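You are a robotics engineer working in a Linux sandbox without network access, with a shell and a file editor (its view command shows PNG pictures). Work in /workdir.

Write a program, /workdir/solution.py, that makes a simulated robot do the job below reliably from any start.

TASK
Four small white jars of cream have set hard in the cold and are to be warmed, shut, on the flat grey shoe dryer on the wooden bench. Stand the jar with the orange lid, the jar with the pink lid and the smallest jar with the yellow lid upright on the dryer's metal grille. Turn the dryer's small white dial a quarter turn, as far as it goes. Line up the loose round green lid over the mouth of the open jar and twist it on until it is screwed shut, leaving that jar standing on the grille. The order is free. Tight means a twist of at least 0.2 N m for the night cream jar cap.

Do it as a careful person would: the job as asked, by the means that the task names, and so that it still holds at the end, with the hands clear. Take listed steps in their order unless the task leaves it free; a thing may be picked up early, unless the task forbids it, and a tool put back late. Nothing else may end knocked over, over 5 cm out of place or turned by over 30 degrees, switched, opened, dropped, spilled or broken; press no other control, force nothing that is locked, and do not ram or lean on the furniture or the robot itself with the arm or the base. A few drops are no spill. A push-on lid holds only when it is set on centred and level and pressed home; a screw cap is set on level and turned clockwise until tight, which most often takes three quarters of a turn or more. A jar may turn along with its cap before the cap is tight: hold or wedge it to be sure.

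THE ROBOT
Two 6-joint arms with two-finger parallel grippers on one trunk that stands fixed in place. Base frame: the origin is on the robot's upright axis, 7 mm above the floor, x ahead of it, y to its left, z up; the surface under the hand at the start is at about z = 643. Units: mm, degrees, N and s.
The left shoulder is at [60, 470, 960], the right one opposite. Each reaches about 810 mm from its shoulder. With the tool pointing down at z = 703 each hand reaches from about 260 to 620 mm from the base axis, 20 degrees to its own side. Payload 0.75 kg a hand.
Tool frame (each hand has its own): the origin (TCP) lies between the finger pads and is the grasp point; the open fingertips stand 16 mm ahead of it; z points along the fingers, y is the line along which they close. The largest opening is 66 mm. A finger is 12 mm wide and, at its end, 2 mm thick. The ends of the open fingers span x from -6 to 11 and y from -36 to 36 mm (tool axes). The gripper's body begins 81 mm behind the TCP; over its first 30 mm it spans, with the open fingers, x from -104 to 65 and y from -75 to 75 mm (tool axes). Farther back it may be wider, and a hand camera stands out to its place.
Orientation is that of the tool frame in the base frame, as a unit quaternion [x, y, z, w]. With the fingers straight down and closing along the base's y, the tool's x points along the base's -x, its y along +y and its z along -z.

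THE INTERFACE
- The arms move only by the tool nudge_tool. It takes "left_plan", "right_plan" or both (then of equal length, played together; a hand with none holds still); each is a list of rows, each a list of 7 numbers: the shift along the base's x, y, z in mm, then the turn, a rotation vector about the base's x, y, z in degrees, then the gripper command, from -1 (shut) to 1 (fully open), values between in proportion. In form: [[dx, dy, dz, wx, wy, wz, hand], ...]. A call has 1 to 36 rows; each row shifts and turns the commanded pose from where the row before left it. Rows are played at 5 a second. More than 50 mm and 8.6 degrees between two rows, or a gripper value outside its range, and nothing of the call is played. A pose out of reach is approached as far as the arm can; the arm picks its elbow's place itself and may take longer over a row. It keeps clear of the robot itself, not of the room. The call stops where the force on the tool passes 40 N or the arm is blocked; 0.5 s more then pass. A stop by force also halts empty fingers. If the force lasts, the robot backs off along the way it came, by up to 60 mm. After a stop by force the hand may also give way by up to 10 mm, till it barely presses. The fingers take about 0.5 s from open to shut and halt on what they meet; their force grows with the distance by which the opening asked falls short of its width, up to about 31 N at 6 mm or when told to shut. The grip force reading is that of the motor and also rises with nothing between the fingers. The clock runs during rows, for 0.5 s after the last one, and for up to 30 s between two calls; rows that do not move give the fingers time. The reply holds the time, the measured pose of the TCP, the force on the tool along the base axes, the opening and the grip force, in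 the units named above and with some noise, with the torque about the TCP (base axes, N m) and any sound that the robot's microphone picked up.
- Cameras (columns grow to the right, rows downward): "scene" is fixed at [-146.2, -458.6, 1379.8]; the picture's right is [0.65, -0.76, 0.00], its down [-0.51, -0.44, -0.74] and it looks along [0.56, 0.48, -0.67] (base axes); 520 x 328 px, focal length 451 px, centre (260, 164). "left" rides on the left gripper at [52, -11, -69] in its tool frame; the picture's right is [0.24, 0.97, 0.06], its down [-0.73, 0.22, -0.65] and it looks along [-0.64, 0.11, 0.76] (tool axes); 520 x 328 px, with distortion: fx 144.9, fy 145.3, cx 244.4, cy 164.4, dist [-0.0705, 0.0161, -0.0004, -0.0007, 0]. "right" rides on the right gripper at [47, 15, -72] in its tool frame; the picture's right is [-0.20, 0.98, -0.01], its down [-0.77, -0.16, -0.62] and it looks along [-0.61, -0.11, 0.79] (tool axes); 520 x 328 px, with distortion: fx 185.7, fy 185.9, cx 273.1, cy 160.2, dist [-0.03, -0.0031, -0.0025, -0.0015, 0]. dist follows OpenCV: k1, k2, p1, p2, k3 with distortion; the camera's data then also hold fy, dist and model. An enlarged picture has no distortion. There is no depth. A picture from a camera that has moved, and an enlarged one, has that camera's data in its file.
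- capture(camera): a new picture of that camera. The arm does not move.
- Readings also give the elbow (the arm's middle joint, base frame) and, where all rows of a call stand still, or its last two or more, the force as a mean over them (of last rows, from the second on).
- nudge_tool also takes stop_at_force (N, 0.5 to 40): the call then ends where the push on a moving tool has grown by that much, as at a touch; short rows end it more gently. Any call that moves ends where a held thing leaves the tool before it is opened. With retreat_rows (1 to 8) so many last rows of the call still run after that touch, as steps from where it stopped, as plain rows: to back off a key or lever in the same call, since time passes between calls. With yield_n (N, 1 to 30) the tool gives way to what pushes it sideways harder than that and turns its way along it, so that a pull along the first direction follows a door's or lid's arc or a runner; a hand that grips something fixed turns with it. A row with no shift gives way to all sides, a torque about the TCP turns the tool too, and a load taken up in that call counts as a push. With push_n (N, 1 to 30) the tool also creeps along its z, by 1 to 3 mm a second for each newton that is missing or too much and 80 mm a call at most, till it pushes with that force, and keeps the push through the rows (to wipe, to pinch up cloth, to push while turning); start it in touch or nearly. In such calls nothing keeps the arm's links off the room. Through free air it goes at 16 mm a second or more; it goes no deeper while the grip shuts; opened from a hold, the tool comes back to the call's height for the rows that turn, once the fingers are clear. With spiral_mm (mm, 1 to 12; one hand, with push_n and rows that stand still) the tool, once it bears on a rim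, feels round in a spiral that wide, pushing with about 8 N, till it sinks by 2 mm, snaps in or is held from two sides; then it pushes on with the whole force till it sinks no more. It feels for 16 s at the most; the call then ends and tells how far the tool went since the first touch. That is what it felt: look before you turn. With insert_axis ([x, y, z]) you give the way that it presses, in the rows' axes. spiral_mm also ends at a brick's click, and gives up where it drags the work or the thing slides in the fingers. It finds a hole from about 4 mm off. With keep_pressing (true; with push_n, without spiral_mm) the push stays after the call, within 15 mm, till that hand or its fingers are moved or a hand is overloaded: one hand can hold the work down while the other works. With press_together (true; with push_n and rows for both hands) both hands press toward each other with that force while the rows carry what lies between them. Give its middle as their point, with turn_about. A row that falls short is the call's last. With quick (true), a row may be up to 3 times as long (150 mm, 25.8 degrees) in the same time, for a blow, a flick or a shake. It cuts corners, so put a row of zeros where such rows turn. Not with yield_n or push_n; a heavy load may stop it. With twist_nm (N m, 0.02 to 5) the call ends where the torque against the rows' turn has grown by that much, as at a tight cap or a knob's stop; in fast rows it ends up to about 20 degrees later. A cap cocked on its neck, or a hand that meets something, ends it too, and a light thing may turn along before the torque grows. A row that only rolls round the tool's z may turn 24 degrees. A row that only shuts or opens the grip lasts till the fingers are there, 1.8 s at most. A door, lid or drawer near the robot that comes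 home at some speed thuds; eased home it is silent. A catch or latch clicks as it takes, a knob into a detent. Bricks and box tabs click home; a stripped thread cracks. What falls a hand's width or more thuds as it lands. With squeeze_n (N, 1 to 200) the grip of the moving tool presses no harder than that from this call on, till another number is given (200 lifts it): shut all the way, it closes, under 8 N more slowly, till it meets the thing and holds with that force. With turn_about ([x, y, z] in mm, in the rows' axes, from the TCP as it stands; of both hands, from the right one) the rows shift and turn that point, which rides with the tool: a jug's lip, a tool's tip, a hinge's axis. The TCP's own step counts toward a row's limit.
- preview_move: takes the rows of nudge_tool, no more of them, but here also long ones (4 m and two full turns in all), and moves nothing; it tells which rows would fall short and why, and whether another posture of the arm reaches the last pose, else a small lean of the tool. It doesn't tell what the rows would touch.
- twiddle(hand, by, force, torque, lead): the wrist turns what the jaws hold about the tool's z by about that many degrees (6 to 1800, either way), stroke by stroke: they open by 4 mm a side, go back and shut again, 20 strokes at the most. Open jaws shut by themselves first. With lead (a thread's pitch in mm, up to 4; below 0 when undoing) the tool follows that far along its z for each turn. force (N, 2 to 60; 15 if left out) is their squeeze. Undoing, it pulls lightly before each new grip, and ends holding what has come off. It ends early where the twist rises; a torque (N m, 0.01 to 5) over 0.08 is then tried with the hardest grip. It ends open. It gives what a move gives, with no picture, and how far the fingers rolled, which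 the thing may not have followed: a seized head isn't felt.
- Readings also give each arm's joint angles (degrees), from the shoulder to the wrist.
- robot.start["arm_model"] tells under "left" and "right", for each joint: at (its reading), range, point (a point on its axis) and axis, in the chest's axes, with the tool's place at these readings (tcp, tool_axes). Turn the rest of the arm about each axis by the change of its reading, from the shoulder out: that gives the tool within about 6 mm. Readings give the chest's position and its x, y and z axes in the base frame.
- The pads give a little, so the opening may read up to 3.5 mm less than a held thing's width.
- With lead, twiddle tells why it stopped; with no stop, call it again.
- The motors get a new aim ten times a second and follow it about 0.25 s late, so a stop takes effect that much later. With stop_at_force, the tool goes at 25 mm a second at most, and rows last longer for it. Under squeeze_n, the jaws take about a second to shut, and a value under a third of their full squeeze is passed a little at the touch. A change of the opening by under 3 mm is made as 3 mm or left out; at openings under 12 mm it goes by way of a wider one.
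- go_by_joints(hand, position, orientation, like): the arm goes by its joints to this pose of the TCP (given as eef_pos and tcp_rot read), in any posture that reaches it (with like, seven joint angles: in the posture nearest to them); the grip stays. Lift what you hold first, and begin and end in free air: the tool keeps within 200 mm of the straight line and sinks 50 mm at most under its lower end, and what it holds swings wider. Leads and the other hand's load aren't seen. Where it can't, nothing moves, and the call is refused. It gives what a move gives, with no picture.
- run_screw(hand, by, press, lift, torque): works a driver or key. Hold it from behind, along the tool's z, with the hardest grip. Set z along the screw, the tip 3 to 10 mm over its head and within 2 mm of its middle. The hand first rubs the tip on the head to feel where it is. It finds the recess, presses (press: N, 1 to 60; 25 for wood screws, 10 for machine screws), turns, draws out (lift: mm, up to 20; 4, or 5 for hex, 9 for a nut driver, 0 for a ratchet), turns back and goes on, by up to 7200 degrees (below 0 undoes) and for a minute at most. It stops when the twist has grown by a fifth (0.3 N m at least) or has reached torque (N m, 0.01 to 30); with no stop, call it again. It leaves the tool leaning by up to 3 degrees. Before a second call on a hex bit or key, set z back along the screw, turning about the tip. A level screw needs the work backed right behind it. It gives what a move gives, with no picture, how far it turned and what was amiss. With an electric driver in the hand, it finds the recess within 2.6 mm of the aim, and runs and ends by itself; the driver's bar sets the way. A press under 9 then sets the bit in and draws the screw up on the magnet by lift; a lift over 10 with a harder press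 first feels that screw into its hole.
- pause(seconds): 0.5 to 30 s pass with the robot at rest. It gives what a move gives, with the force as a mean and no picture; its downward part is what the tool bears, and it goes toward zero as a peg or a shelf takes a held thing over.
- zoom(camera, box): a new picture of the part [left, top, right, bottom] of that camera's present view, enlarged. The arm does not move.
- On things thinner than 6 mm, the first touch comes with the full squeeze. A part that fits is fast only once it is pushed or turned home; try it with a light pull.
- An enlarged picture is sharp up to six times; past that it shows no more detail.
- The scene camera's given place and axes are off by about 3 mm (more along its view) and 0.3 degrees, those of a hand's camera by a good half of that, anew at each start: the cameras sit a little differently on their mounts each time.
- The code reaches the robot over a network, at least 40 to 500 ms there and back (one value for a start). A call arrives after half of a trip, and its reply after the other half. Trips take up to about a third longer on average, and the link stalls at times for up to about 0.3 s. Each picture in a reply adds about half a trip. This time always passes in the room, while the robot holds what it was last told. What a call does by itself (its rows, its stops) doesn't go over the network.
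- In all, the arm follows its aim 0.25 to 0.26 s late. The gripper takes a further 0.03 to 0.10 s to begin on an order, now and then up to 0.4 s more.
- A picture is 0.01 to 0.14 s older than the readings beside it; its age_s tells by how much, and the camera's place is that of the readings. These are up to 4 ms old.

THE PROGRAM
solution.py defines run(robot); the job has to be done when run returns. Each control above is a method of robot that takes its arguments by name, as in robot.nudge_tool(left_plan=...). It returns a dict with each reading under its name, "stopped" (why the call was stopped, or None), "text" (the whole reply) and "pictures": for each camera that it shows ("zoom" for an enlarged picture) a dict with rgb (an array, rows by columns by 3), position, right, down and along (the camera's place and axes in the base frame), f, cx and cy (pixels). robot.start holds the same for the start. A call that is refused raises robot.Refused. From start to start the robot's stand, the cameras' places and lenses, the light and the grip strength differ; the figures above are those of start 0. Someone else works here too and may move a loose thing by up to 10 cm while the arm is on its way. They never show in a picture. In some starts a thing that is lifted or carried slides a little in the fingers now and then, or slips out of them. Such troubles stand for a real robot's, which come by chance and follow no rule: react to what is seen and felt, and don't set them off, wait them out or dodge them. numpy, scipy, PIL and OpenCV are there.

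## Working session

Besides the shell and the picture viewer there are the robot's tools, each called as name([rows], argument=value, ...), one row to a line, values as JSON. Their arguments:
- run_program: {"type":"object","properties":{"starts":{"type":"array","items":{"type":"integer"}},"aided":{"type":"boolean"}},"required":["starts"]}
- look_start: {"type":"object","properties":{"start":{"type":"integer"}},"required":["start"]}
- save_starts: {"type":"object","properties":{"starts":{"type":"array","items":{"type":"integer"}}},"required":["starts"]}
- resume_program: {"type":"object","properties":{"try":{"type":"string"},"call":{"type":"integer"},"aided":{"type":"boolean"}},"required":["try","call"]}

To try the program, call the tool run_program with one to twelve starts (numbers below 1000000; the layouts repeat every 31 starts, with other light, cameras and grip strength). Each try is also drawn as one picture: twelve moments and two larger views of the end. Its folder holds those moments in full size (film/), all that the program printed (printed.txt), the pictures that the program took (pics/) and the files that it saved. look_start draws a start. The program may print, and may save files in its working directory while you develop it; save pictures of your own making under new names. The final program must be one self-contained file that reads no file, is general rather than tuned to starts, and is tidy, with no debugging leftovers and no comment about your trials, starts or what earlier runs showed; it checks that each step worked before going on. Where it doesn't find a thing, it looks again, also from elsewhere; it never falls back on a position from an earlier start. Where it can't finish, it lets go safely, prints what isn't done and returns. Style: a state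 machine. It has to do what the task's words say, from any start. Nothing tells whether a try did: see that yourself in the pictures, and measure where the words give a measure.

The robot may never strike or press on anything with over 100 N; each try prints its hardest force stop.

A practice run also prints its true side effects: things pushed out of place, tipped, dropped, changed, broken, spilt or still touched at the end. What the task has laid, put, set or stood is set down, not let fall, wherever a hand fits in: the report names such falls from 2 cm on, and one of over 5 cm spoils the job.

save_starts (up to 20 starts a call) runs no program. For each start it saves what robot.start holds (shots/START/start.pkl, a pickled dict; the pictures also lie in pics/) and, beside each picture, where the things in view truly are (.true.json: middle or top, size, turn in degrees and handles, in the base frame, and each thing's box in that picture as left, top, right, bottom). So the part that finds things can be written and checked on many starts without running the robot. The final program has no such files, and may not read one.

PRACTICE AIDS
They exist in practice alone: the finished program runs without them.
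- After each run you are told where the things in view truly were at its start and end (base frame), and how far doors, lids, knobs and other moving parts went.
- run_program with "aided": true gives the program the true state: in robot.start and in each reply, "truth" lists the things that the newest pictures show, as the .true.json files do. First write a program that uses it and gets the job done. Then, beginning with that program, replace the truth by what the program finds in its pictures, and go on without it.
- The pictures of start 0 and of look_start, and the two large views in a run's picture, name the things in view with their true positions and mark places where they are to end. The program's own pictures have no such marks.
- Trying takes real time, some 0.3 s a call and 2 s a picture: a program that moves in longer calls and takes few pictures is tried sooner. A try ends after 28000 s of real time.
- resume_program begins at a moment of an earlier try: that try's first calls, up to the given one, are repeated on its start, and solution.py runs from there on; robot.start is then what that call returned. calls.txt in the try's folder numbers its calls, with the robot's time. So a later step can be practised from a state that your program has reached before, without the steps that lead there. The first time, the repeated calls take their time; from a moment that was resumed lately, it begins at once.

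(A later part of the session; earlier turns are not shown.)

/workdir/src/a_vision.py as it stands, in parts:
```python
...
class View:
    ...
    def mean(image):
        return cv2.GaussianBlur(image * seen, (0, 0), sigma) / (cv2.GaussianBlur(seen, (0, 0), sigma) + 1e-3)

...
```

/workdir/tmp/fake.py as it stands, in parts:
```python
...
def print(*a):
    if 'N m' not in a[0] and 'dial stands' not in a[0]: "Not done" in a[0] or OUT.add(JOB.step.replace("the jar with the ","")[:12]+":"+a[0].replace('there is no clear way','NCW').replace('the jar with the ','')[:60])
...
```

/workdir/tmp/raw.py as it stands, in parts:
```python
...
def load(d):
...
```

```bash
cd /workdir; cat src/x_dev.py; cat tmp/x1.py; cat tmp/rs.sh tmp/mk.sh tmp/sm.sh tmp/lg.sh
```

```text
import pickle, time, os
np.set_printoptions(precision=1,suppress=True,linewidth=250)
LOG=open('log.txt','w'); DATA=[]; JOB=None
_print=print
def log(*a): _print(*a,file=LOG,flush=True)
def print(*a): _print(*a); log('>>',*a)
NAMES={PINK:'face cream jar cap',ORANGE:'chest rub jar cap',YELLOW:'lip balm jar cap',LID:'night cream jar cap',SHUT_JAR:'night cream jar cap',OPEN_JAR:'night cream jar'}
TRUTH={}; STATE=[State.SURVEY]
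def upd(r):
    for t in r.get('truth') or []:
        o=TRUTH.get(t['name']); TRUTH[t['name']]=t
        if o and JOB and JOB.dryer and 'centre' in t and 'jar' in t['name'] and not (JOB.load and NAMES[JOB.load.thing][:8]==t['name'][:8]):
            d=np.linalg.norm(np.subtract(t['centre'],o['centre']))
            if d>12 and (t['name'].endswith('cap') or t['name'].startswith('night')): log('  MOVED',t['name'],JOB.dryer.local(o['centre']).round(),'to',JOB.dryer.local(t['centre']).round(),'tilt',t['tilt'],'call',JOB.robot.n)
def true_dryer():
    g=TRUTH['shoe dryer grille']; return Pose(g['top'],rot([0,0,g['yaw']]))
def true_top(thing):
    t=TRUTH.get(NAMES[thing])
    if t is None or 'shoe dryer grille' not in TRUTH: return None
    return JOB.dryer.apply(true_dryer().local(np.array(t['centre'])+UP*(27 if thing is OPEN_JAR else 6.25)))
def err(thing,p):
    t=true_top(thing)
    return None if t is None or p is None else (p-t)@JOB.dryer.R
def short(thing): return thing.name.split()[-2]+('J' if thing is SHUT_JAR else '')
class Proxy:
    def __init__(s,r): s.r=r; s.start=r.start; s.Refused=r.Refused; s.n=0; s.t=0; upd(r.start)
    def __getattr__(s,k):
        def f(**a):
            out=getattr(s.r,k)(**a); s.n+=1; s.t=out.get('t',s.t); upd(out)
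            if out.get('stopped'): log('   STOP call',s.n,out['stopped'][:150])
            return out
        return f
def hook(cls,name,after):
    old=getattr(cls,name) if cls else globals()[name]
    def f(*a,**k):
        r=old(*a,**k); after(r,*a,**k); return r
    setattr(cls,name,f) if cls else globals().__setitem__(name,f)
def rel():
    j,c=TRUTH.get('night cream jar'),TRUTH.get('night cream jar cap')
    if not(j and c): return ''
    D=true_dryer(); return f"jar {D.local(j['centre']).round()[:2]} cap {D.local(c['centre']).round()} t{c['tilt']} rel {int((j['yaw']-c['yaw'])%360)}"
for st in State:
    if hasattr(Job,st.name.lower()) and st is not State.CHOOSE:
        def mk(st,old):
            def f(self):
                STATE[0]=st; snapshot(self,st); log('==',st.name,'call',self.robot.n,'t',self.robot.t,'cpu',round(time.process_time())); return old(self)
            return f
        setattr(Job,st.name.lower(),mk(st,getattr(Job,st.name.lower())))
hook(Job,'measure',lambda r,s,th,reach: log('  measure',short(th),*((s.dryer.local(s.places[th]),'err',err(th,s.places[th])) if r else ('FAILED true at',true_top(th) is not None and s.dryer.local(true_top(th))))) or r and POSES.append(('thing',s.arm.name,s.arm.joints(),s.arm.pose().local(s.places[th]),true_top(th),s.arm.read('force'))))
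hook(Job,'note_things',lambda r,s,*a: log('  noted',*[f'{short(t)}{s.dryer.local(p).round()[:2]}e{None if err(t,p) is None else int(np.linalg.norm(err(t,p)))}' for t,p in s.places.items()]))
hook(Job,'plan',lambda r,s,*a,**k: log('  plan',r[0].name,s.dryer.local(r[1].p).round(),'lean',round(math.degrees(math.acos(-r[1].R[2,2].clip(-1,1)))),'q',r[0].chain.posture(r[1]).round(),'gap',clearances([r[1]],HAND,s.dryer,s.cans(k.get('skip')))[0].round()))
hook(Job,'check_load',lambda r,s: log('  load',s.load.top,s.load.axis*57,'w',s.arm.read('width'),'err',err(s.load.thing,s.arm.pose().apply(s.load.top))))
hook(Arm,'bear',lambda r,s,f,turn=0,hold=None: VERBOSE and log('  bear',round(f),JOB.dryer.local(s.pose().apply(FINGERTIP)).round(),'F',s.read('force').round(),'tw %.2f'%s.twist(),'' if hold is None else (s.joints()-hold)[[0,3,4]],rel()))
VERBOSE=False
hook(Job,'stroke',lambda r,s,*a: log('  stroke',' '.join('%.2f'%x for x in r),rel()))
hook(Job,'turn_lid',lambda r,s,*a: log('  turned',rel()))
hook(None,'fit_lid',lambda r,v,c,th,*a: keep('held' if a[3]>5 else 'lid',v,c,th.name,JOB.dryer.local(a[0]),a[1]@JOB.dryer.R,JOB.arm.cast,r and JOB.dryer.local(r[0])) or r is None and log('   fit_lid failed',short(th)))
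hook(Arm,'glide',lambda r,s,t,**k: STATE[0] is State.SET_LID and k.get('step')==2 and log('  hook miss',s.pose().p-t.p,'F',s.read('force').round(),rel()))
hook(Arm,'set_opening',lambda r,s,o,**k: o==0 and log('  shut',r,'grip',s.read('grip_force')))
_correct=Arm.correct
def correct(s,pose):
    p=s.pose(); log('  correct',pose.p-p.p,rotvec(pose.R@p.R.T)); _correct(s,pose); POSES.append(('grille',s.name,s.joints(),pose.p,pose.R,s.read('force')))
Arm.correct=correct
def keep(tag,view,camera,*more):
    D=JOB.dryer.inv(); c=D@camera
    DATA.append(dict(tag=tag,pic=dict(rgb=view.rgb,position=c.p,right=c.R[:,0],down=c.R[:,1],along=c.R[:,2],f=view.f[0],fy=view.f[1],cx=view.centre[0],cy=view.centre[1],dist=view.dist),more=more,truth=dict(TRUTH)))
hook(None,'spot',lambda r,v,c,cast,th,tops: 27<len(tops)<2000 and (COL.append((th.name,v.sample(chroma(v),tops[r.argmax()][None],c)[0]-cast,r.max())),r.max()<.45 and (log('   weak spot %.2f'%r.max()),keep('weak',v,c,th.name,cast,JOB.dryer.local(tops.mean(0))))))
hook(None,'fit_mouth',lambda r,v,c,t: keep('spot',v,c,JOB.arm.zoom_cast))
hook(None,'fit_mount',lambda r,v,m,w: r is None and (log('  fit_mount failed'),keep('mount',v,JOB.dryer@m,w)))
hook(Job,'note_things',lambda r,s,v,c,cast: keep('note',v,c,cast))
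hook(None,'fit_dial',lambda r,v,c,t: keep('dial',v,c) or log('  dial',r and JOB.dryer.local(r[0])-DIAL_TOP,'true',TRUTH.get('shoe dryer dial',{}).get('now')))
hook(Job,'agreement',lambda r,s,v,c: (keep('calib',v,c,r,s.dryer.local(s.arm.read_pose().p)),log('  agree %.2f'%r,(c@s.arm.mount.inv()).p-s.arm.read_pose().p)) if r>-1.5 else 0)
RAW=[]; POSES=[]; COL=[]
hook(Arm,'play',lambda r,s,*a,**k: r or RAW.append((s.name,STATE[0].name,s.aim.p,s.aim.R,s.joints(),s.read('force'),s.read('moment'))))
SNAP={'raw':RAW,'poses':POSES,'col':COL}; RESUME=None
def snapshot(j,st):
    P=lambda p: p and (p.p,p.R)
    SNAP[j.robot.n,st.name]=pickle.dumps(dict(dryer=P(j.dryer),arm=j.arm and j.arm.name,load=j.load and (j.load.thing.name,*j.load[1:]),places=[(s.thing.name,s.top,s.score) for s in j.places.sightings],
      plain={k:v for k,v in vars(j).items() if k not in('robot','arms','scene_lens','dryer','arm','load','places','tries')},tries={k:v for k,v in j.tries.items() if isinstance(k,str)},
      arms=[dict(aim=P(a.aim),mount=P(a.mount),**{k:getattr(a,k) for k in('lag','trim','opening','zoom_cast','cast')},fixes=[(q,P(p)) for q,p in a.fixes],chain=(a.chain.at,a.chain.points,a.chain.axes,P(a.chain.tool))) for a in j.arms]))
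def restore(robot):
    global JOB
    d,key=RESUME; S=pickle.load(open(f'/workdir/runs/{d}/snap.pkl','rb')); z=pickle.loads(S[key]); TRUTH.update({**S['truth0'],**TRUTH})
    robot.start={**S['start'],**{k:v for k,v in robot.start.items() if k!='pictures'}}; robot.n=key[0]; j=JOB=Job(robot); T={t.name:t for t in NAMES}
    vars(j).update(z['plain']); j.tries.update(z['tries']); j.dryer=Pose(*z['dryer']); j.arm={a.name:a for a in j.arms}.get(z['arm'])
    j.load=z['load'] and Load(T[z['load'][0]],*z['load'][1:]); j.places.revise(bool,[Sighting(T[n],p,c) for n,p,c in z['places']])
    for a,v in zip(j.arms,z['arms']): vars(a).update(v); a.aim=Pose(*v['aim']); a.mount=Pose(*v['mount']); a.fixes=[(q,Pose(*p)) for q,p in a.fixes]; c=a.chain=copy.copy(a.model); c.at,c.points,c.axes,t=v['chain']; c.tool=Pose(*t); c.shoulder=c.points[1]
    j.survey=lambda: State[key[1]]
def run(robot):
    global JOB
    if RESUME: restore(Proxy(robot))
    else: JOB=Job(Proxy(robot))
    SNAP['start']=dict(JOB.robot.start); SNAP['truth0']=dict(TRUTH)
    try: JOB.run()
    finally:
        log('end call',JOB.robot.n,'t',JOB.robot.t,'cpu',round(time.process_time()),rel()); pickle.dump(DATA,open('data.pkl','wb')); pickle.dump(SNAP,open('snap.pkl','wb'))
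def tighten(self):
  arm=self.arm
  log('axis6',arm.chain.tool.local(arm.chain.points[5]))
  for lat,bias,force in ((0.12,0,28),(0.12,0,28),(0,0,28),(0,0,28),(0,.2,28),(0,.2,28),(0,.4,28)):
    pose = self.hover(SHUT_JAR, self.arms, (0.0,), leans=STRAIGHT, roll=40.)
    pose=pose.moved(pose.R[:,0]*3.4)
    arm.set_opening(45.)
    arm.settle(pose.moved(UP * 2.0), 0.6,tries=5)
    A=rot([0,0,arm.azimuth(pose.p)]); p0=arm.pose().apply([0,0,16]); j0=true_top(SHUT_JAR)
    def bear(force,turn=0.,hold=None,s=arm):
        q, start = s.joints(), s.aimed_joints()
        lack = (UP * force - s.read("force")) * [lat, lat, 0.7]
        lack=lack-A[:,0]*bias*lack[2]
        change = -JOINT_GIVE * (lack @ np.degrees(s.chain.forward(q)[1][:3])) / 1000
        if hold is not None:
            trim = 0.8 * s.trim + 0.35 * (hold - q) * (JOINT_GIVE == 0)
            change, s.trim = change + trim - s.trim, trim
        else: s.trim = np.zeros(6)
        change[5] = turn * (s.chain.axes[5] @ s.chain.tool.R[:, 2])
        s.lag = np.zeros(6)
        st=s.aim_through(start, np.linspace(start, start + change, 6)[1:], 5.0)
        log('   X',turn,'d',(s.pose().apply([0,0,16])-p0)@A,'F',(s.read('force')@A).round(),'tw %.2f'%s.twist(),'off',(s.aimed_joints()-s.joints())[[0,1,2,4]])
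        if st: raise Setback(st)
    log('X',lat,bias,force,'off',(arm.aimed_joints()-arm.joints())[[0,1,2,4]])
    try:
        bear(10.0); posture = arm.joints()
        for f in (.65,.95): bear(f*force, hold=posture)
        for i in range(6): bear(force,12.,posture)
        for f in (0.0, -5.0): arm.bear(f)
    except Setback: pass
    arm.settle(pose.moved(UP * 14.0), 4.0); self.let_go(20.); self.register()
    log('X jar moved',(true_top(SHUT_JAR)-j0)@A,rel())
  return State.END
Job.tighten=tighten
#!/bin/bash
cd /workdir; echo "RESUME=('$1',($2,'$3'))" > tmp/r.py; [ -n "$4" ] && echo "$4" >> tmp/r.py; bash tmp/mk.sh tmp/r.py
#!/bin/bash
cd /workdir; cat src/a_vision.py src/b_arm.py src/c_job.py > solution.py
[ "$1" != final ] && cat src/x_dev.py $1 >> solution.py
python3 -m py_compile solution.py
#!/bin/bash
# anomalies of a run
for d in /workdir/runs/$1_*; do echo "# $(basename $d) $(grep 'turned\|stroke ' $d/log.txt | grep -o 'rel [0-9]*' | cut -c5- | tr '\n' ' ')"; grep "weak\|FAILED\|failed\|MOVED\|STOP\|^>>" $d/log.txt | grep -v "lid takes\|dial stands at 9\|dial stands at 89\|stroke ends" | tr -s ' ' | cut -c1-${2:-130} | head -${3:-8}; done
#!/bin/bash
sed 's/\. / /g; s/\.\]/]/g; s/  */ /g; s/\[ /[/g; s/ \]/]/g' $(ls -d /workdir/runs/*_start$1 | tail -1)/log.txt | cut -c1-190
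```

```bash
cd /workdir; cat src/a_vision.py
```

```text
"""Warm four jars of cream on a shoe dryer.

The program screws the green lid on the open jar, stands the other three jars on the grille and
turns the dial. The slats of the grille tell both hands where they truly are; the things are found
by their colours and outlines. Lengths are in mm and angles in degrees. The dryer's frame has its
origin on the middle of the grille, u (x) along the slats toward the console and v (y) to the back.
"""
import copy
import itertools
import math
from collections import Counter, namedtuple
from enum import Enum, auto

import cv2
import numpy as np
from scipy.optimize import least_squares
from scipy.spatial.transform import Rotation

UP = np.array([0.0, 0.0, 1.0])
DOWN = np.diag([-1.0, 1.0, -1.0])

# The dryer and what surrounds it, in the dryer's frame.
GRILLE_HEIGHT = 700.0
SLAT_PITCH = 20.0
SLAT_V = np.arange(15) * SLAT_PITCH - 136.5
SLAT_HALF_WIDTH = 4.5
SLAT_HALF_LENGTH = 130.0
BENCH = -50.0
DIAL_TOP = np.array([185.0, -110.0, 58.0])
FIXTURES = [
    ((-150, -160, BENCH), (220, 160, 0)),  # housing
    ((150, -160, BENCH), (220, 160, 40)),  # console
    ((-900, -900, -900), (900, 900, BENCH)),  # bench
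    ((425, -900, BENCH), (900, 900, 160)),  # the bench's far end, where other things stand
    ((215, 185, BENCH), (330, 900, 200)),  # plug and cord
    ((-900, 240, BENCH), (900, 900, 900)),  # wall
    ((-2000, -600, -900), (-720, 900, 900)),  # the room's side, where the water heater hangs
]

# The things. A colour is a chroma against the grille's grey, with its spread along and across its hue.
Thing = namedtuple("Thing", "name radius height colour spread")
PINK = Thing("the jar with the pink lid", 28.95, 52.8, (0.43, 0.36), (0.17, 0.08))
ORANGE = Thing("the jar with the orange lid", 24.95, 54.8, (0.56, 0.86), (0.27, 0.11))
YELLOW = Thing("the jar with the yellow lid", 18.95, 32.8, (0.2, 0.8), (0.22, 0.08))
LID = Thing("the green lid", 27.95, 12.5, (-0.49, -0.21), (0.2, 0.12))
OPEN_JAR = Thing("the open jar", 27.0, 54.0, (0.04, 0.06), (0.25, 0.15))
SHUT_JAR = LID._replace(name="the jar with the green lid", height=58.3)
DIAL = OPEN_JAR._replace(name="the dial", radius=14.0, height=15.8)
THINGS = ORANGE, YELLOW, PINK, LID, OPEN_JAR, SHUT_JAR
MOUTH = 23.15, 1.4  # radius of the foil in the open jar's top, and its depth

# The robot: its platform in the base frame, its hand in the tool's frame, and its soft joints.
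PLATFORM = (-300, -605, 775), (185, 605, 840)
FULL_OPENING = 66.0
FINGERTIP = np.array([3.4, 0.0, 16.0])
FINGER_EDGES = (-2, -21, -28, -20), (9, 23, 29, 20), (33, 38, 40, 40), (35.5, 55, 61, 61)
HAND_BOXES = [
    ((-20, -76, -99), (24, 76, -79)),  # rail
    ((24, -24, -93), (62, 24, -71)),  # camera
    ((-114, -23, -140), (-38, 23, -97)),  # bracket
    ((-42, -42, -200), (42, 42, -120)),  # wrist
]
JOINT_PLAY = np.array([0.06, 0.92, 0.22, 0.04, 0.06, 0.08])
JOINT_ERROR = np.array([0.7, 0.5, 0.4, 2.0, 1.3, 2.0])
JOINT_GIVE = np.array([0.0, 0.22, 0.25, 0.0, 0.0, 0.0])


# ------------------------------------------------------------------------------ geometry


def unit(v):
    return v / np.linalg.norm(v)


def rot(vector):
    """Rotation matrix of a rotation vector in degrees."""
    return Rotation.from_rotvec(np.asarray(vector, float), degrees=True).as_matrix()


def rotvec(matrix):
    return Rotation.from_matrix(matrix).as_rotvec(degrees=True)


def wrap(degrees):
    return (degrees + 180.0) % 360.0 - 180.0


def heading(v):
    return math.degrees(math.atan2(v[1], v[0]))


def swing(a, b):
    """The rotation vector that takes direction a to direction b."""
    axis = np.cross(a, b)
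    size = np.linalg.norm(axis)
    return axis / max(size, 1e-9) * math.degrees(math.atan2(size, a @ b))


def circle(axis, count):
    """Unit vectors evenly spaced round an axis."""
    first = unit(np.cross(axis, [1.0, 0.3, 0.1]))
    angles = np.arange(count) * 2 * np.pi / count
    return np.outer(np.cos(angles), first) + np.outer(np.sin(angles), np.cross(axis, first))


def soften(misses, scale):
    """Residuals for a least-squares fit in which misses beyond scale count ever less."""
    return np.sign(misses) * scale * np.sqrt(np.log1p((misses / scale) ** 2))


def cube(middle, half):
    return middle + half * np.stack(np.meshgrid(*[[-1.0, 0.0, 1.0]] * 3), -1).reshape(-1, 3)


class Pose:
    """A rigid transform: a place p and axes R."""

    def __init__(self, p, R):
        self.p = np.array(p, float)
        self.R = np.array(R, float)

    def __matmul__(self, other):
        return Pose(self.apply(other.p), self.R @ other.R)

    def inv(self):
        return Pose(-self.R.T @ self.p, self.R.T)

    def apply(self, points):
        return np.asarray(points, float) @ self.R.T + self.p

    def local(self, points):
        return (np.asarray(points, float) - self.p) @ self.R

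    def moved(self, shift=(0, 0, 0), turn=(0, 0, 0), about=None):
        """This pose turned about a point (its own origin by default), then shifted."""
        about = self.p if about is None else np.asarray(about, float)
        Q = rot(turn)
        return Pose(about + Q @ (self.p - about) + shift, Q @ self.R)


def pick(image, px):
    """Values of image at pixel coordinates; NaN outside the picture."""
    flat = np.nan_to_num(px - 0.5, nan=-10.0).clip(-10, 1e4).reshape(-1, 2).astype(np.float32)
    grid = np.pad(flat, ((0, -len(flat) % 256), (0, 0))).reshape(-1, 256, 2)
    out = cv2.remap(image, grid, None, cv2.INTER_LINEAR, borderValue=(np.nan,) * 4)
    return out.reshape(grid.size // 2, -1)[:len(flat)].reshape(px.shape[:-1] + image.shape[2:])


class View:
    """A picture with its lens and the camera's pose as it was read."""

    def __init__(self, picture):
        axes = np.column_stack([picture["right"], picture["down"], picture["along"]])
        self.pose = Pose(picture["position"], Rotation.from_matrix(axes).as_matrix())
        self.rgb = np.asarray(picture["rgb"])
        self.height, self.width = self.rgb.shape[:2]
        self.f = np.array([picture["f"], picture.get("fy", picture["f"])], float)
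        self.centre = np.array([picture["cx"], picture["cy"]], float)
        self.dist = np.array(picture.get("dist", np.zeros(5)), float)
        self.plain = self.rgb.astype(np.float32) / 255.0
        self.log = np.log(self.rgb.astype(np.float32) + 6.0)

    def project(self, points, pose):
        """Pixel coordinates of points for a camera at pose; NaN where out of the lens's field."""
        q = pose.local(points)
        depth = np.where(q[..., 2] > 1.0, q[..., 2], np.nan)
        x, y = q[..., 0] / depth, q[..., 1] / depth
        if self.dist.any():
            k1, k2, p1, p2, k3 = self.dist
            r2 = x * x + y * y
            r2 = np.where(r2 < 4.0, r2, np.nan)
            gain = 1 + r2 * (k1 + r2 * (k2 + r2 * k3))
            x, y = (x * gain + 2 * p1 * x * y + p2 * (r2 + 2 * x * x),
                    y * gain + p1 * (r2 + 2 * y * y) + 2 * p2 * x * y)
        return np.stack([x, y], -1) * self.f + self.centre

    def sample(self, image, points, pose):
        """Values of image at the points' projections; NaN outside the picture."""
        return pick(image, self.project(points, pose))

    def slat_image(self):
        """High where the surface is brighter and warmer, as the slats are against the housing."""
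        warm = cv2.GaussianBlur(self.log[..., 0] - self.log[..., 2], (0, 0), 0.7)
        return self.log.mean(2) + 2.0 * warm


def plane_grid(us, vs, z=0.0):
    u, v = np.meshgrid(us, vs)
    return np.stack([u, v, np.full_like(u, z)], -1)


def stripes(flat, step):
    """The stripes of a flattened picture, with shading and strong edges evened out."""
    seen = np.isfinite(flat).astype(np.float32)
    flat = np.nan_to_num(flat)
    sigma = 0.4 * SLAT_PITCH / step

    def mean(image):
        return cv2.GaussianBlur(image * seen, (0, 0), sigma) / (cv2.GaussianBlur(seen, (0, 0), sigma) + 1e-3)

    band = flat - mean(flat)
    return band / np.sqrt(mean(band * band) + 0.05 ** 2) * seen


def stripe_peak(band, step, max_turn, max_scale):
    """Strength, direction (degrees off the rows' normal) and relative period of the stripes."""
    size = 512
    spectrum = np.abs(np.fft.rfft2(band.T, (size, size)))
    fu = np.fft.fftfreq(size, step)[:, None]
    fv = np.fft.rfftfreq(size, step)[None, :]
    period = 1.0 / (np.hypot(fu, fv) * SLAT_PITCH + 1e-9)
    turn = np.degrees(np.arctan2(-fu, fv))
    spectrum[(np.abs(turn) > max_turn) | (np.abs(period - 1) > max_scale)] = 0
    i = np.unravel_index(spectrum.argmax(), spectrum.shape)
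    return spectrum[i], turn[i], period[i]


def coarse_grille(view, pose, pivot, max_tilt):
    """Camera pose in the dryer's frame to within a few mm, from a guess that is degrees off."""
    image, step = view.slat_image(), 2.5
    span = np.arange(-170.0, 171.0, step)
    grid = plane_grid(span, span)

    def trial(tilt):
        band = stripes(view.sample(image, grid, pose.moved(turn=[*tilt, 0], about=pivot)), step)
        return stripe_peak(band, step, 12.0, 0.15)

    tilt = np.zeros(2)
    for reach, count in ((max_tilt, 7), (max_tilt / 4, 5), (max_tilt / 12, 3)) if max_tilt else ():
        offsets = np.linspace(-reach, reach, count)
        tilts = [tilt + (a, b) for a in offsets for b in offsets]
        tilt = max(tilts, key=lambda t: trial(t)[0])
    _, turn, period = trial(tilt)
    pose = pose.moved(turn=[*tilt, -turn], about=pivot)
    return pose.moved(shift=[0, 0, pose.p[2] * (1 / period - 1)])


def spot_dryer(view):
    """Rough pose of the grille, from the strongest patch of stripes at about its height."""
    step = 4.0
    xs, ys = np.arange(100.0, 1100.0, step), np.arange(-1100.0, 1100.0, step)
    grid = plane_grid(xs, ys, GRILLE_HEIGHT)
    band = stripes(view.sample(view.slat_image(), grid, view.pose), step)
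    best = (0.0,)
    for yaw in np.arange(-180.0, 0.0, 3.0):
        across = rot([0, 0, yaw])[:, 1]
        phase = (grid @ across * 2 * np.pi / SLAT_PITCH).astype(np.float32)
        power = np.hypot(*(cv2.blur(band * wave(phase), (50, 50)) for wave in (np.cos, np.sin)))
        i = np.unravel_index(power.argmax(), power.shape)
        if power[i] > best[0]:
            best = power[i], grid[i], yaw + (0.0 if grid[i] @ across > 0 else 180.0)
    return Pose(best[1], rot([0, 0, best[2]])) if best[0] > 0.1 else None


def place_slats(view, pose, reach):
    """The camera's pose shifted along the grille so that all the stripes fall on slats."""
    step = 2.0
    us, vs = np.arange(-130.0, 131.0, step), np.arange(-146.0, 154.0, step)
    wide = [np.arange(t[0] - reach, t[-1] + reach + 1, step) for t in (us, vs)]
    flat = view.sample(view.slat_image(), plane_grid(*wide), pose)
    band, seen = stripes(flat, step), np.isfinite(flat).astype(np.float32)
    wave = np.tile(np.cos(2 * np.pi * (vs - SLAT_V[0]) / SLAT_PITCH)[:, None], len(us)).astype(np.float32)
    match, cover = (cv2.matchTemplate(a, b, cv2.TM_CCORR) for a, b in ((band, wave), (seen, wave * wave)))
    score = match - 0.5 * match.max() / cover.max() * cover
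    shifts = plane_grid(*[np.arange(-reach, reach + 1, step)] * 2)
    score -= 0.01 * score.max() * np.linalg.norm(shifts, axis=-1) / SLAT_PITCH
    return pose.moved(-shifts[np.unravel_index(score.argmax(), score.shape)])


def best_match(profiles, template, step):
    """Offset from the middle, correlation and contrast of template's best match in each profile."""
    template = template - template.mean()
    template /= np.linalg.norm(template)
    windows = np.lib.stride_tricks.sliding_window_view(profiles, len(template), -1)
    gain = windows @ template
    spread = windows.std(-1) * math.sqrt(len(template))
    match = np.nan_to_num(gain / (spread + 0.01), nan=-1.0)
    i = match.argmax(-1)[..., None].clip(1, match.shape[-1] - 2)
    a, b, c = (np.take_along_axis(match, i + k, -1)[..., 0] for k in (-1, 0, 1))
    is_peak = (b >= a) & (b >= c) & (a > -1) & (c > -1)
    fraction = (0.5 * (a - c) / np.minimum(a - 2 * b + c, -1e-9)).clip(-1, 1)
    offset = (i[..., 0] + fraction - (match.shape[-1] - 1) / 2) * step
    contrast = np.nan_to_num(np.take_along_axis(gain, i, -1)[..., 0]) / math.sqrt(len(template))
    return offset, np.where(is_peak, b, -1.0), contrast


def slat_marks(view, image, pose, reach, end_reach):
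    """Points seen on the slats' middle lines and ends: (points, axis measured, true value)."""
    step = 0.5
    us = np.arange(-115.0, 116.0, 10.0)
    t = np.arange(-13 - reach, 13.01 + reach, step)
    u, v, du, dv = np.meshgrid(us, SLAT_V, np.linspace(-4, 4, 5), t, indexing="ij")
    profiles = view.sample(image, np.stack([u + du, v + dv, 0 * u], -1), pose).mean(2)
    t = np.arange(-13, 13.01, step)
    offset, match, contrast = best_match(profiles, np.clip(SLAT_HALF_WIDTH - np.abs(t), -1, 1), step)
    good = (match > 0.8) & (contrast > 0.03)
    u, v = u[:, :, 0, 0][good], v[:, :, 0, 0][good]
    lines = np.column_stack([u, v + offset[good], 0 * u, np.ones_like(u), v])

    t = np.arange(-10 - end_reach, 10.01 + end_reach, step)
    across = np.array([-11, -9, -2.5, -1, 1, 2.5, 9, 11])
    side, v, dv, du = np.meshgrid([-1.0, 1.0], SLAT_V, across, t, indexing="ij")
    values = view.sample(image, np.stack([side * (SLAT_HALF_LENGTH + du), v + dv, 0 * v], -1), pose)
    profiles = np.einsum("ijkl,k->ijl", values, np.where(np.abs(across) < 5, 0.25, -0.25))
    offset, match, contrast = best_match(profiles, np.clip(-np.arange(-10, 10.01, step), -1, 1), step)
    outside = (side[:, :, 0] * 0 + t > offset[..., None] + 3) & (t < offset[..., None] + 10)
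    rest = np.abs(np.nansum(profiles * outside, -1)) / np.maximum(outside.sum(-1), 1)
    good = (match > 0.8) & (contrast > 0.03) & (rest < 0.7 * contrast)
    side, v = side[:, :, 0, 0][good], v[:, :, 0, 0][good]
    ends = np.column_stack([side * (SLAT_HALF_LENGTH + offset[good]), v, 0 * v, 0 * v, side * SLAT_HALF_LENGTH])
    return lines, ends


def fit_grille(view, pose, pivot, prior):
    """Refine the camera's pose in the dryer's frame on the slats. Returns pose and marks used."""
    image, guess, x = view.slat_image(), pose, np.zeros(6)
    for reach, end_reach, soft in ((6, 4, 1.0), (5, 20, 1.0), (3, 6, 0.5), (2, 2, 0.3)):
        lines, ends = slat_marks(view, image, pose, reach, end_reach)
        marks = np.vstack([lines, ends])
        if len(lines) < 25:
            return None
        rays = pose.local(marks[:, :3])
        axis, rows = marks[:, 3].astype(int), np.arange(len(marks))
        weight = np.clip(np.median(np.linalg.norm(rays, axis=1)) / np.linalg.norm(rays, axis=1), 0.3, 2.0)

        def misses(x):
            camera = guess.moved(x[:3], x[3:], pivot)
            d = rays @ camera.R.T
            hits = camera.p - d * (camera.p[2] / d[:, 2:])
            return (hits[rows, axis] - marks[:, 4]) * weight

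        x = least_squares(lambda x: np.r_[misses(x), 0.3 * x / prior], x, loss="cauchy", f_scale=soft).x
        pose = guess.moved(x[:3], x[3:], pivot)
    close = np.abs(misses(x)) < 1.0
    return pose, close[:len(lines)].sum(), close[len(lines):].sum()


def miscount(view, pose):
    """By how many slats the stripes in the picture lie beyond those of the model."""
    us = np.r_[np.arange(-120.0, 121.0, 4.0), -140.0, -138.0, -136.0, 136.0, 138.0, 140.0]
    vs = SLAT_V[0] + SLAT_PITCH * np.arange(-2.5, 17.0, 0.5)
    image = view.slat_image()
    flat = np.mean([view.sample(image, plane_grid(us, vs + dv), pose) for dv in (-2.0, 0.0, 2.0)], 0)
    rise = flat[1::2] - np.maximum(flat[:-1:2], flat[2::2])
    share = np.clip(rise / np.nanpercentile(rise[3:-3, :-6], 50).clip(0.03), 0, 1)
    inside = np.nan_to_num(share[:, :-6], nan=0.5).mean(1)
    beyond = np.nan_to_num(share[:, -6:]).mean(1)
    score = np.convolve(inside - beyond, np.ones(len(SLAT_V)), "valid") - 0.1 * np.abs(np.arange(-2, 3))
    return int(score.argmax()) - 2


def search_grille(view, pose, pivot, prior, max_tilt, reach):
    """Like fit_grille, from a guess that may be degrees and centimetres off. It may be out by a whole slat."""
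    return fit_grille(view, place_slats(view, coarse_grille(view, pose, pivot, max_tilt), reach), pivot, prior)


def fall(differences):
    """How much an image of one channel falls off, or how much one of three channels changes."""
    differences = np.nan_to_num(differences)
    return differences[..., 0] if differences.shape[-1] == 1 else np.sqrt((differences ** 2).mean(-1))


def edge_offsets(image, px, normals, reach, least):
    """How far along each normal image falls most steeply; NaN where it falls by less than least."""
    t = np.arange(-reach - 3.0, reach + 3.01, 0.5)[:, None]
    lines = [(px + normals[:, ::-1] * [side, -side])[:, None] + t * normals[:, None] for side in (-1.0, 0.0, 1.0)]
    profiles = pick(np.atleast_3d(image), np.array(lines)).mean(0)
    kernel = np.array([1, 2, 3, 4, 4, 3, 0, -3, -4, -4, -3, -2, -1]) / 17.0
    falls = fall(np.lib.stride_tricks.sliding_window_view(profiles, len(kernel), 1) @ kernel)
    i = falls.argmax(1).clip(1, falls.shape[1] - 2)
    a, b, c = (falls[np.arange(len(i)), i + k] for k in (-1, 0, 1))
    offset = (i + (0.5 * (a - c) / np.minimum(a - 2 * b + c, -1e-9)).clip(-1, 1)) * 0.5 - reach
    return np.where((b > least) & (b >= a) & (b >= c), offset, np.nan)


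def edge_pixels(view, camera, points, tangents, inner):
    """Pixels of points on an outline, and its normals there, pointing away from the inner points."""
    px = view.project(points, camera)
    normals = (view.project(points + 0.2 * tangents, camera) - px)[:, ::-1] * [1, -1]
    normals /= np.linalg.norm(normals, axis=1, keepdims=True) + 1e-12
    return px, normals * np.sign(((px - view.project(inner, camera)) * normals).sum(1))[:, None]


def fit_shape(view, camera, image, least, shape, shifts, spread):
    """Fit shape(x) -> (points, tangents, inner points) to where image falls off outward by least or more.

    The first three parameters shift the shape. The fit starts from the best of the given shifts and
    ends on the edges of the plain picture. Returns x and which points of the outline lie on an edge.
    """
    x = np.zeros(len(spread))
    points, tangents, inner = shape(x)
    mm = view.f[0] / max(camera.local(points)[:, 2].mean(), 30.0)
    smooth = np.atleast_3d(cv2.GaussianBlur(image, (0, 0), max(0.6 * mm, 0.5)))
    normals = edge_pixels(view, camera, points, tangents, inner)[1] * max(mm, 1.0)
    px = view.project(points + shifts[:, None], camera)
    x[:3] = shifts[np.tanh(fall(pick(smooth, px - normals) - pick(smooth, px + normals)) / (2 * least)).mean(1).argmax()]
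    for reach in (2.5, 1.4, 0.9, 0.4):
        if reach < 1.0:
            image, least = view.plain, 0.02
        px, normals = edge_pixels(view, camera, *shape(x))
        edges = px + normals * edge_offsets(image, px, normals, math.ceil(max(reach * mm, 2.0)), least)[:, None]

        def misses(x):
            return ((edges - view.project(shape(x)[0], camera)) * normals).sum(1) / mm

        def residuals(x):
            return np.r_[2.0 * soften(np.nan_to_num(misses(x)), max(reach / 5, 0.5 / mm)), x / spread]

        x = least_squares(residuals, x, max_nfev=15).x
    return x, np.abs(misses(x)) < max(1.2 / mm, 0.35)


def lattice(*spans):
    """All combinations of the given values, one in each row."""
    return np.stack(np.meshgrid(*spans), -1).reshape(-1, len(spans)).astype(float)


def finger_outline(width):
    """Points on the edges of both fingertips in the tool's frame, their tangents and inner points."""
    points, tangents, inner = [], [], []
    for side in (-1.0, 1.0):
        y = side * width / 2
        for origin, way, first, last in (([3.4, y, 16], [1, 0, 0], -3.8, 3.8),
                                         ([-1.57, y, 16], [-0.136, 0, -1], 2, 20),
                                         ([8.37, y + 2.25 * side, 16], [0.204, 0.424 * side, -1], 1, 12)):
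            points += [np.add(origin, t * np.array(way)) for t in np.linspace(first, last, 12)]
            tangents += [way] * 12
            inner += [[3.4, y + 3 * side, 8]] * 12
    return np.array(points), np.array(tangents, float), np.array(inner)


def fit_mount(view, mount, width):
    """The camera's true pose on the hand, from where it sees the fingertips; None if unsure."""
    points, tangents, inner = finger_outline(width)
    span = np.arange(-8.0, 8.1)
    shift, found = fit_shape(view, mount, -view.log.mean(2), 0.12, lambda x: (points + x, tangents, inner + x),
                             lattice(span, span, span[::2]), [10.0] * 3)
    found = found.reshape(6, -1).mean(1)
    return mount.moved(-shift) if found.mean() > 0.7 and min(found[0], found[3]) > 0.4 else None


def round_outline(eye, top, axis, profile, count=72):
    """Outline, seen from eye, of a round thing whose profile is a list of (radius, depth below its top)."""
    outward = circle(axis, count)
    radius, depth = np.array(profile, float).T
    widest = ((radius - (outward @ (eye - top))[:, None]) / ((eye - top) @ axis + depth)).argmax(1)
    middles = top - np.outer(depth[widest], axis)
    return middles + outward * radius[widest, None], np.cross(axis, outward), middles


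def lid_profile(radius):
    return [(radius - 1.2, 0.0), (radius - 0.5, 0.3), (radius - 0.2, 1.0), (radius - 0.2, LID.height)]


def chroma(view):
    """Colour without brightness: red against green, and both against blue."""
    r, g, b = np.moveaxis(view.log, -1, 0)
    return cv2.GaussianBlur(np.stack([r - g, (r + g) / 2 - b], -1), (0, 0), 0.8)


def colour_cast(view, camera):
    """The chroma of the grille's grey, for a camera placed in the dryer's frame."""
    span = np.arange(-120.0, 121.0, 5.0)
    return np.nanmedian(view.sample(chroma(view), plane_grid(span, span), camera).reshape(-1, 2), 0)


def colour_match(colours, thing):
    """From 0 to 1: how well chromas fit the thing's."""
    along = unit(np.array(thing.colour))
    off = (colours - thing.colour) @ np.array([along, along[::-1] * [1, -1]]).T / thing.spread
    return np.nan_to_num(np.exp(-0.5 * (off ** 2).sum(-1)))


def lid_scores(view, camera, colours, thing, tops):
    """How much each place looks like an even disc of the thing's size and colour."""
    around = circle(UP, 20)
    disc = np.vstack([around * 0.8, around[::2] * 0.45]) * thing.radius
    inside = view.sample(colours, tops[:, None] + disc, camera)
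    own = np.median(np.nan_to_num(inside), 1)
    near_side = (camera.p - tops) @ around.T > 0
    rim = tops[:, None] + around * (thing.radius + 5) - (near_side * LID.height)[..., None] * UP

    def alike(values, unseen):
        distance = np.linalg.norm(values - own[:, None], axis=-1) / (0.06 + 0.14 * np.linalg.norm(own, axis=-1))[:, None]
        return np.nan_to_num(np.exp(-0.5 * distance ** 2), nan=unseen).mean(1)

    return np.sqrt(colour_match(own, thing)) * (alike(inside, 0.0) - alike(view.sample(colours, rim, camera), 0.5))


def mouth_scores(view, camera, colours, thing, tops):
    """How much each place looks like the smooth grey disc of foil in the open jar's top."""
    image, around, radius = cv2.GaussianBlur(view.log, (0, 0), 0.7), circle(UP, 20), MOUTH[0]

    def ring(size, depth=MOUTH[1]):
        return view.sample(image, tops[:, None] + around * size - UP * depth, camera)

    inside = np.array([ring(radius * share) for share in (0.87, 0.65, 0.43, 0.2)])
    rough = np.maximum(fall(inside[:-1] - inside[1:]), fall(inside - np.roll(inside, 1, 2))[:-1])
    smooth = (np.exp(-0.5 * (rough / 0.09) ** 2) * np.isfinite(inside[0, ..., 0])).mean((0, 2))
    edge = np.tanh(np.maximum(fall(ring(radius + 2.1) - inside[0]), fall(ring(radius + 5.6) - inside[0])) / 0.15)
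    grey = colour_match(view.sample(colours, tops[:, None] + 8.0 * around, camera).mean(1), thing)
    return (smooth * edge.mean(1)) ** 2 * grey


def spot(view, camera, cast, thing, tops):
    """For each of the places, how much it looks like the top of the upright thing, up to 1."""
    colours = chroma(view) - cast.astype(np.float32)
    likely = np.argsort(-colour_match(view.sample(colours, tops, camera), thing))[:20000 if thing is OPEN_JAR else 5000]
    scores = np.zeros(len(tops))
    scores[likely] = (mouth_scores if thing is OPEN_JAR else lid_scores)(view, camera, colours, thing, tops[likely])
    return scores


def fit_lid(view, camera, thing, top, axis, reach, tilt):
    """Top and axis of a lid that is within reach (mm) and tilt (degrees) of the guess; None if it isn't."""
    colours = chroma(view)
    own = np.median(np.nan_to_num(view.sample(colours, top + 0.4 * thing.radius * circle(axis, 16), camera)), 0)
    image = -np.tanh(np.linalg.norm(colours - own, axis=-1) / np.clip(0.6 * np.linalg.norm(own), 0.3, 0.5))
    sideways = circle(axis, 4)[:2]
    sight = unit(top - camera.p)
    span = np.arange(-reach, reach + 0.1, 1.5)
    shifts = lattice(span, span) @ circle(sight, 4)[:2]

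    def shape(x):
        return round_outline(camera.p, top + x[:3], rot(x[3:] @ sideways) @ axis, lid_profile(thing.radius))

    fits = []
    for depth in (0.0, -5.0, 5.0, -10.0, 10.0):
        x, found = fit_shape(view, camera, image, 0.15, shape, shifts + depth * sight, [10.0] * 3 + [tilt] * 2)
        fits.append((found.mean(), x))
        if found.mean() > 0.88:
            break
    share, x = max(fits, key=lambda fit: fit[0])
    return (top + x[:3], rot(x[3:] @ sideways) @ axis) if share > 0.5 else None


def fit_mouth(view, camera, top):
    """Top and axis of the open jar, which is within a few mm of the guess; None if it isn't."""
    span = np.arange(-5.0, 5.1)
    x, found = fit_shape(view, camera, view.log, 0.05, lambda x: round_outline(camera.p, top + x, UP, [MOUTH]),
                         lattice(span, span, [-2.0, 0.0, 2.0]), [5.0, 5.0, 0.7])
    return (top + x, UP) if found.mean() > 0.4 else None


def fit_dial(view, camera, top):
    """The middle of the dial's top and the way that its black bar points; None if they don't show."""
    light, span = view.log.mean(2), np.arange(-18.0, 18.1, 1.2)
    profile = [(DIAL.radius - 1.7, 0.0), (DIAL.radius + 0.1, DIAL.height)]
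    x, found = fit_shape(view, camera, light, 0.15, lambda x: round_outline(camera.p, top + x, UP, profile),
                         lattice(span, span, np.arange(-10.0, 11.0, 5.0)), [10.0, 10.0, 4.0])
    grid = plane_grid(*[np.arange(-11.0, 11.1, 0.2)] * 2)
    values = np.where(np.linalg.norm(grid, axis=-1) < 11.0, view.sample(light, top + x + grid, camera), np.nan)
    if found.mean() < 0.3 or not np.nanmedian(values) - np.nanmin(values) > 0.7:
        return None
    blobs = cv2.connectedComponents(np.uint8(values < 0.6 * np.nanmin(values) + 0.4 * np.nanmedian(values)))[1]
    bar = grid[blobs == blobs.flat[np.nanargmin(values)]]
    _, spread, ways = np.linalg.svd(bar - bar.mean(0), full_matrices=False)
    if not 150 < len(bar) < 1000 or spread[0] < 2.0 * spread[1]:
        return None
    return top + x, ways[0] * np.sign(ways[0] @ bar.mean(0))
```

```bash
cd /workdir; sed -n 338,347p src/c_job.py; cat > tmp/tw.py <<'E'
import pickle,glob,numpy as np
for d in sorted(glob.glob('/workdir/runs/029_*')):
    S=pickle.load(open(d+'/snap.pkl','rb')); prev={}; out={}
    for n,st,p,R,q,F,M in S['raw']:
        if n in prev and st in('SURVEY','TAKE_JAR','TAKE_LID','BRING_NEAR','STAND_JAR'):
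            dq=q[5]-prev[n][5]
            if abs(dq)>3: out.setdefault((n,int(np.sign(dq))),[]).append(-M@R[:,2])
        prev[n]=q
    print(d[-7:],*[f'{k[0][0]}{k[1]:+d} {np.mean(v):.3f}±{np.std(v):.3f}({len(v)})' for k,v in sorted(out.items())])
E
python3 tmp/tw.py; for s in 47 42 33; do bash tmp/lg.sh $s >/dev/null; grep 'stroke ' runs/029_start$s/log.txt | head -8; done; ls runs | tail -20
```

```text
        return True

    def standing_places(self, thing):
        """Where the top of the thing can be, and how unlikely each place is."""
        places = lattice(np.arange(-300.0, 421.0, 3.0), np.arange(-240.0, 201.0, 3.0), [0.0])
        on_dryer = (np.abs(places[:, 0] - 35.0) < 185.0) & (np.abs(places[:, 1]) < 160.0)
        places[:, 2] = np.where(on_dryer, 0.0, BENCH) + thing.height
        possible = ~on_dryer | (places[:, 0] < 150.0 - 0.8 * thing.radius)
        doubt = 0.25 * (on_dryer == (thing in JAR_STEPS.values()))
        return self.dryer.apply(places[possible]), doubt[possible]
start33 l-1 -0.015±0.046(6) l+1 0.046±0.022(3) r-1 -0.037±0.027(2) r+1 -0.012±0.016(6)
start35 l-1 0.000±0.064(4) l+1 0.026±0.009(3) r-1 0.013±0.016(5) r+1 0.053±0.012(5)
start38 l-1 0.024±0.017(3) r-1 -0.064±0.061(3) r+1 -0.027±0.040(5)
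start39 l-1 -0.008±0.006(3) r-1 -0.028±0.091(4) r+1 -0.039±0.032(6)
start40 l-1 0.005±0.010(3) r-1 -0.009±0.030(4) r+1 0.022±0.050(7)
start42 l-1 0.040±0.017(3) r-1 0.005±0.049(8) r+1 -0.023±0.022(5)
start43 l-1 0.037±0.007(3) r-1 0.055±0.017(4) r+1 0.031±0.062(6)
start45 l-1 -0.041±0.049(5) l+1 0.062±0.029(2) r-1 0.030±0.031(3) r+1 0.023±0.041(8)
start46 l-1 -0.027±0.086(3) r-1 -0.031±0.051(7) r+1 0.016±0.059(10)
start47 l-1 0.025±0.013(3) r-1 -0.004±0.086(2) r+1 -0.026±0.027(6)
start48 l-1 0.028±0.006(3) r-1 -0.004±0.034(4) r+1 0.069±0.039(6)
start50 l-1 0.014±0.020(3) r-1 0.009±0.050(3) r+1 -0.007±0.042(7)
>> a stroke ends early: stopped in row 5 (right hand): the force on the tool passed its limit at 40 N (the readings are from after the stop); the commanded pose is now the measured one
  stroke -0.04 jar [-86. -92.] cap [-86. -92.  52.] t0 rel 162
>> a stroke ends early: stopped in row 5 (right hand): the force on the tool passed its limit at 40 N (the readings are from after the stop); the commanded pose is now the measured one
  stroke  jar [-84. -94.] cap [-84. -94.  51.] t0 rel 167
>> a stroke ends early: stopped in row 5 (right hand): the force on the tool passed its limit at 40 N (the readings are from after the stop); the commanded pose is now the measured one
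  stroke 0.13 jar [-78. -98.] cap [-78. -98.  51.] t0 rel 169
  stroke 0.17 0.16 0.22 0.21 jar [ -73. -104.] cap [ -73. -104.   51.] t0 rel 171
  stroke 0.12 0.14 0.20 jar [ -69. -111.] cap [ -69. -111.   51.] t0 rel 171
>> a stroke ends early: stopped in row 3 (right hand): the force on the tool passed its limit at 40 N (the readings are from after the stop); the commanded pose is now the measured one
  stroke 0.01 jar [ -4. -99.] cap [ -4. -99.  52.] t0 rel 176
  stroke 0.17 0.34 0.30 jar [  -5. -105.] cap [  -5. -105.   52.] t0 rel 191
  stroke 0.28 0.34 jar [  -4. -111.] cap [  -4. -111.   52.] t0 rel 191
  stroke 0.32 0.34 jar [  -2. -116.] cap [  -2. -116.   52.] t0 rel 192
  stroke 0.29 0.38 jar [   2. -121.] cap [   2. -121.   51.] t0 rel 193
  stroke 0.31 0.34 0.19 jar [  -1. -125.] cap [  -1. -125.   51.] t0 rel 193
  stroke 0.31 0.36 jar [   2. -131.] cap [   2. -131.   51.] t0 rel 193
>> a stroke ends early: stopped in row 4 (right hand): the force on the tool passed its limit at 40 N (the readings are from after the stop); the commanded pose is now the measured one
  stroke 0.09 0.05 jar [-84. -95.] cap [-84. -95.  52.] t0 rel 141
>> a stroke ends early: stopped in row 4 (right hand): the force on the tool passed its limit at 40 N (the readings are from after the stop); the commanded pose is now the measured one
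  stroke 0.17 jar [-80. -97.] cap [-80. -97.  52.] t0 rel 147
>> a stroke ends early: stopped in row 2 (right hand): the force on the tool passed its limit at 40 N (the readings are from after the stop); the commanded pose is now the measured one
  stroke 0.23 0.22 jar [-77. -98.] cap [-77. -98.  52.] t0 rel 151
  stroke 0.26 0.23 0.31 0.26 0.19 jar [ -77. -102.] cap [ -77. -102.   52.] t0 rel 151
  stroke 0.20 0.35 jar [ -71. -105.] cap [ -71. -105.   52.] t0 rel 152
027_start20
027_start3
027_start36
028_start1
028_start10
028_start3
028_start36
029_start33
029_start35
029_start38
029_start39
029_start40
029_start42
029_start43
029_start45
029_start46
029_start47
029_start48
029_start50
030_start47
```

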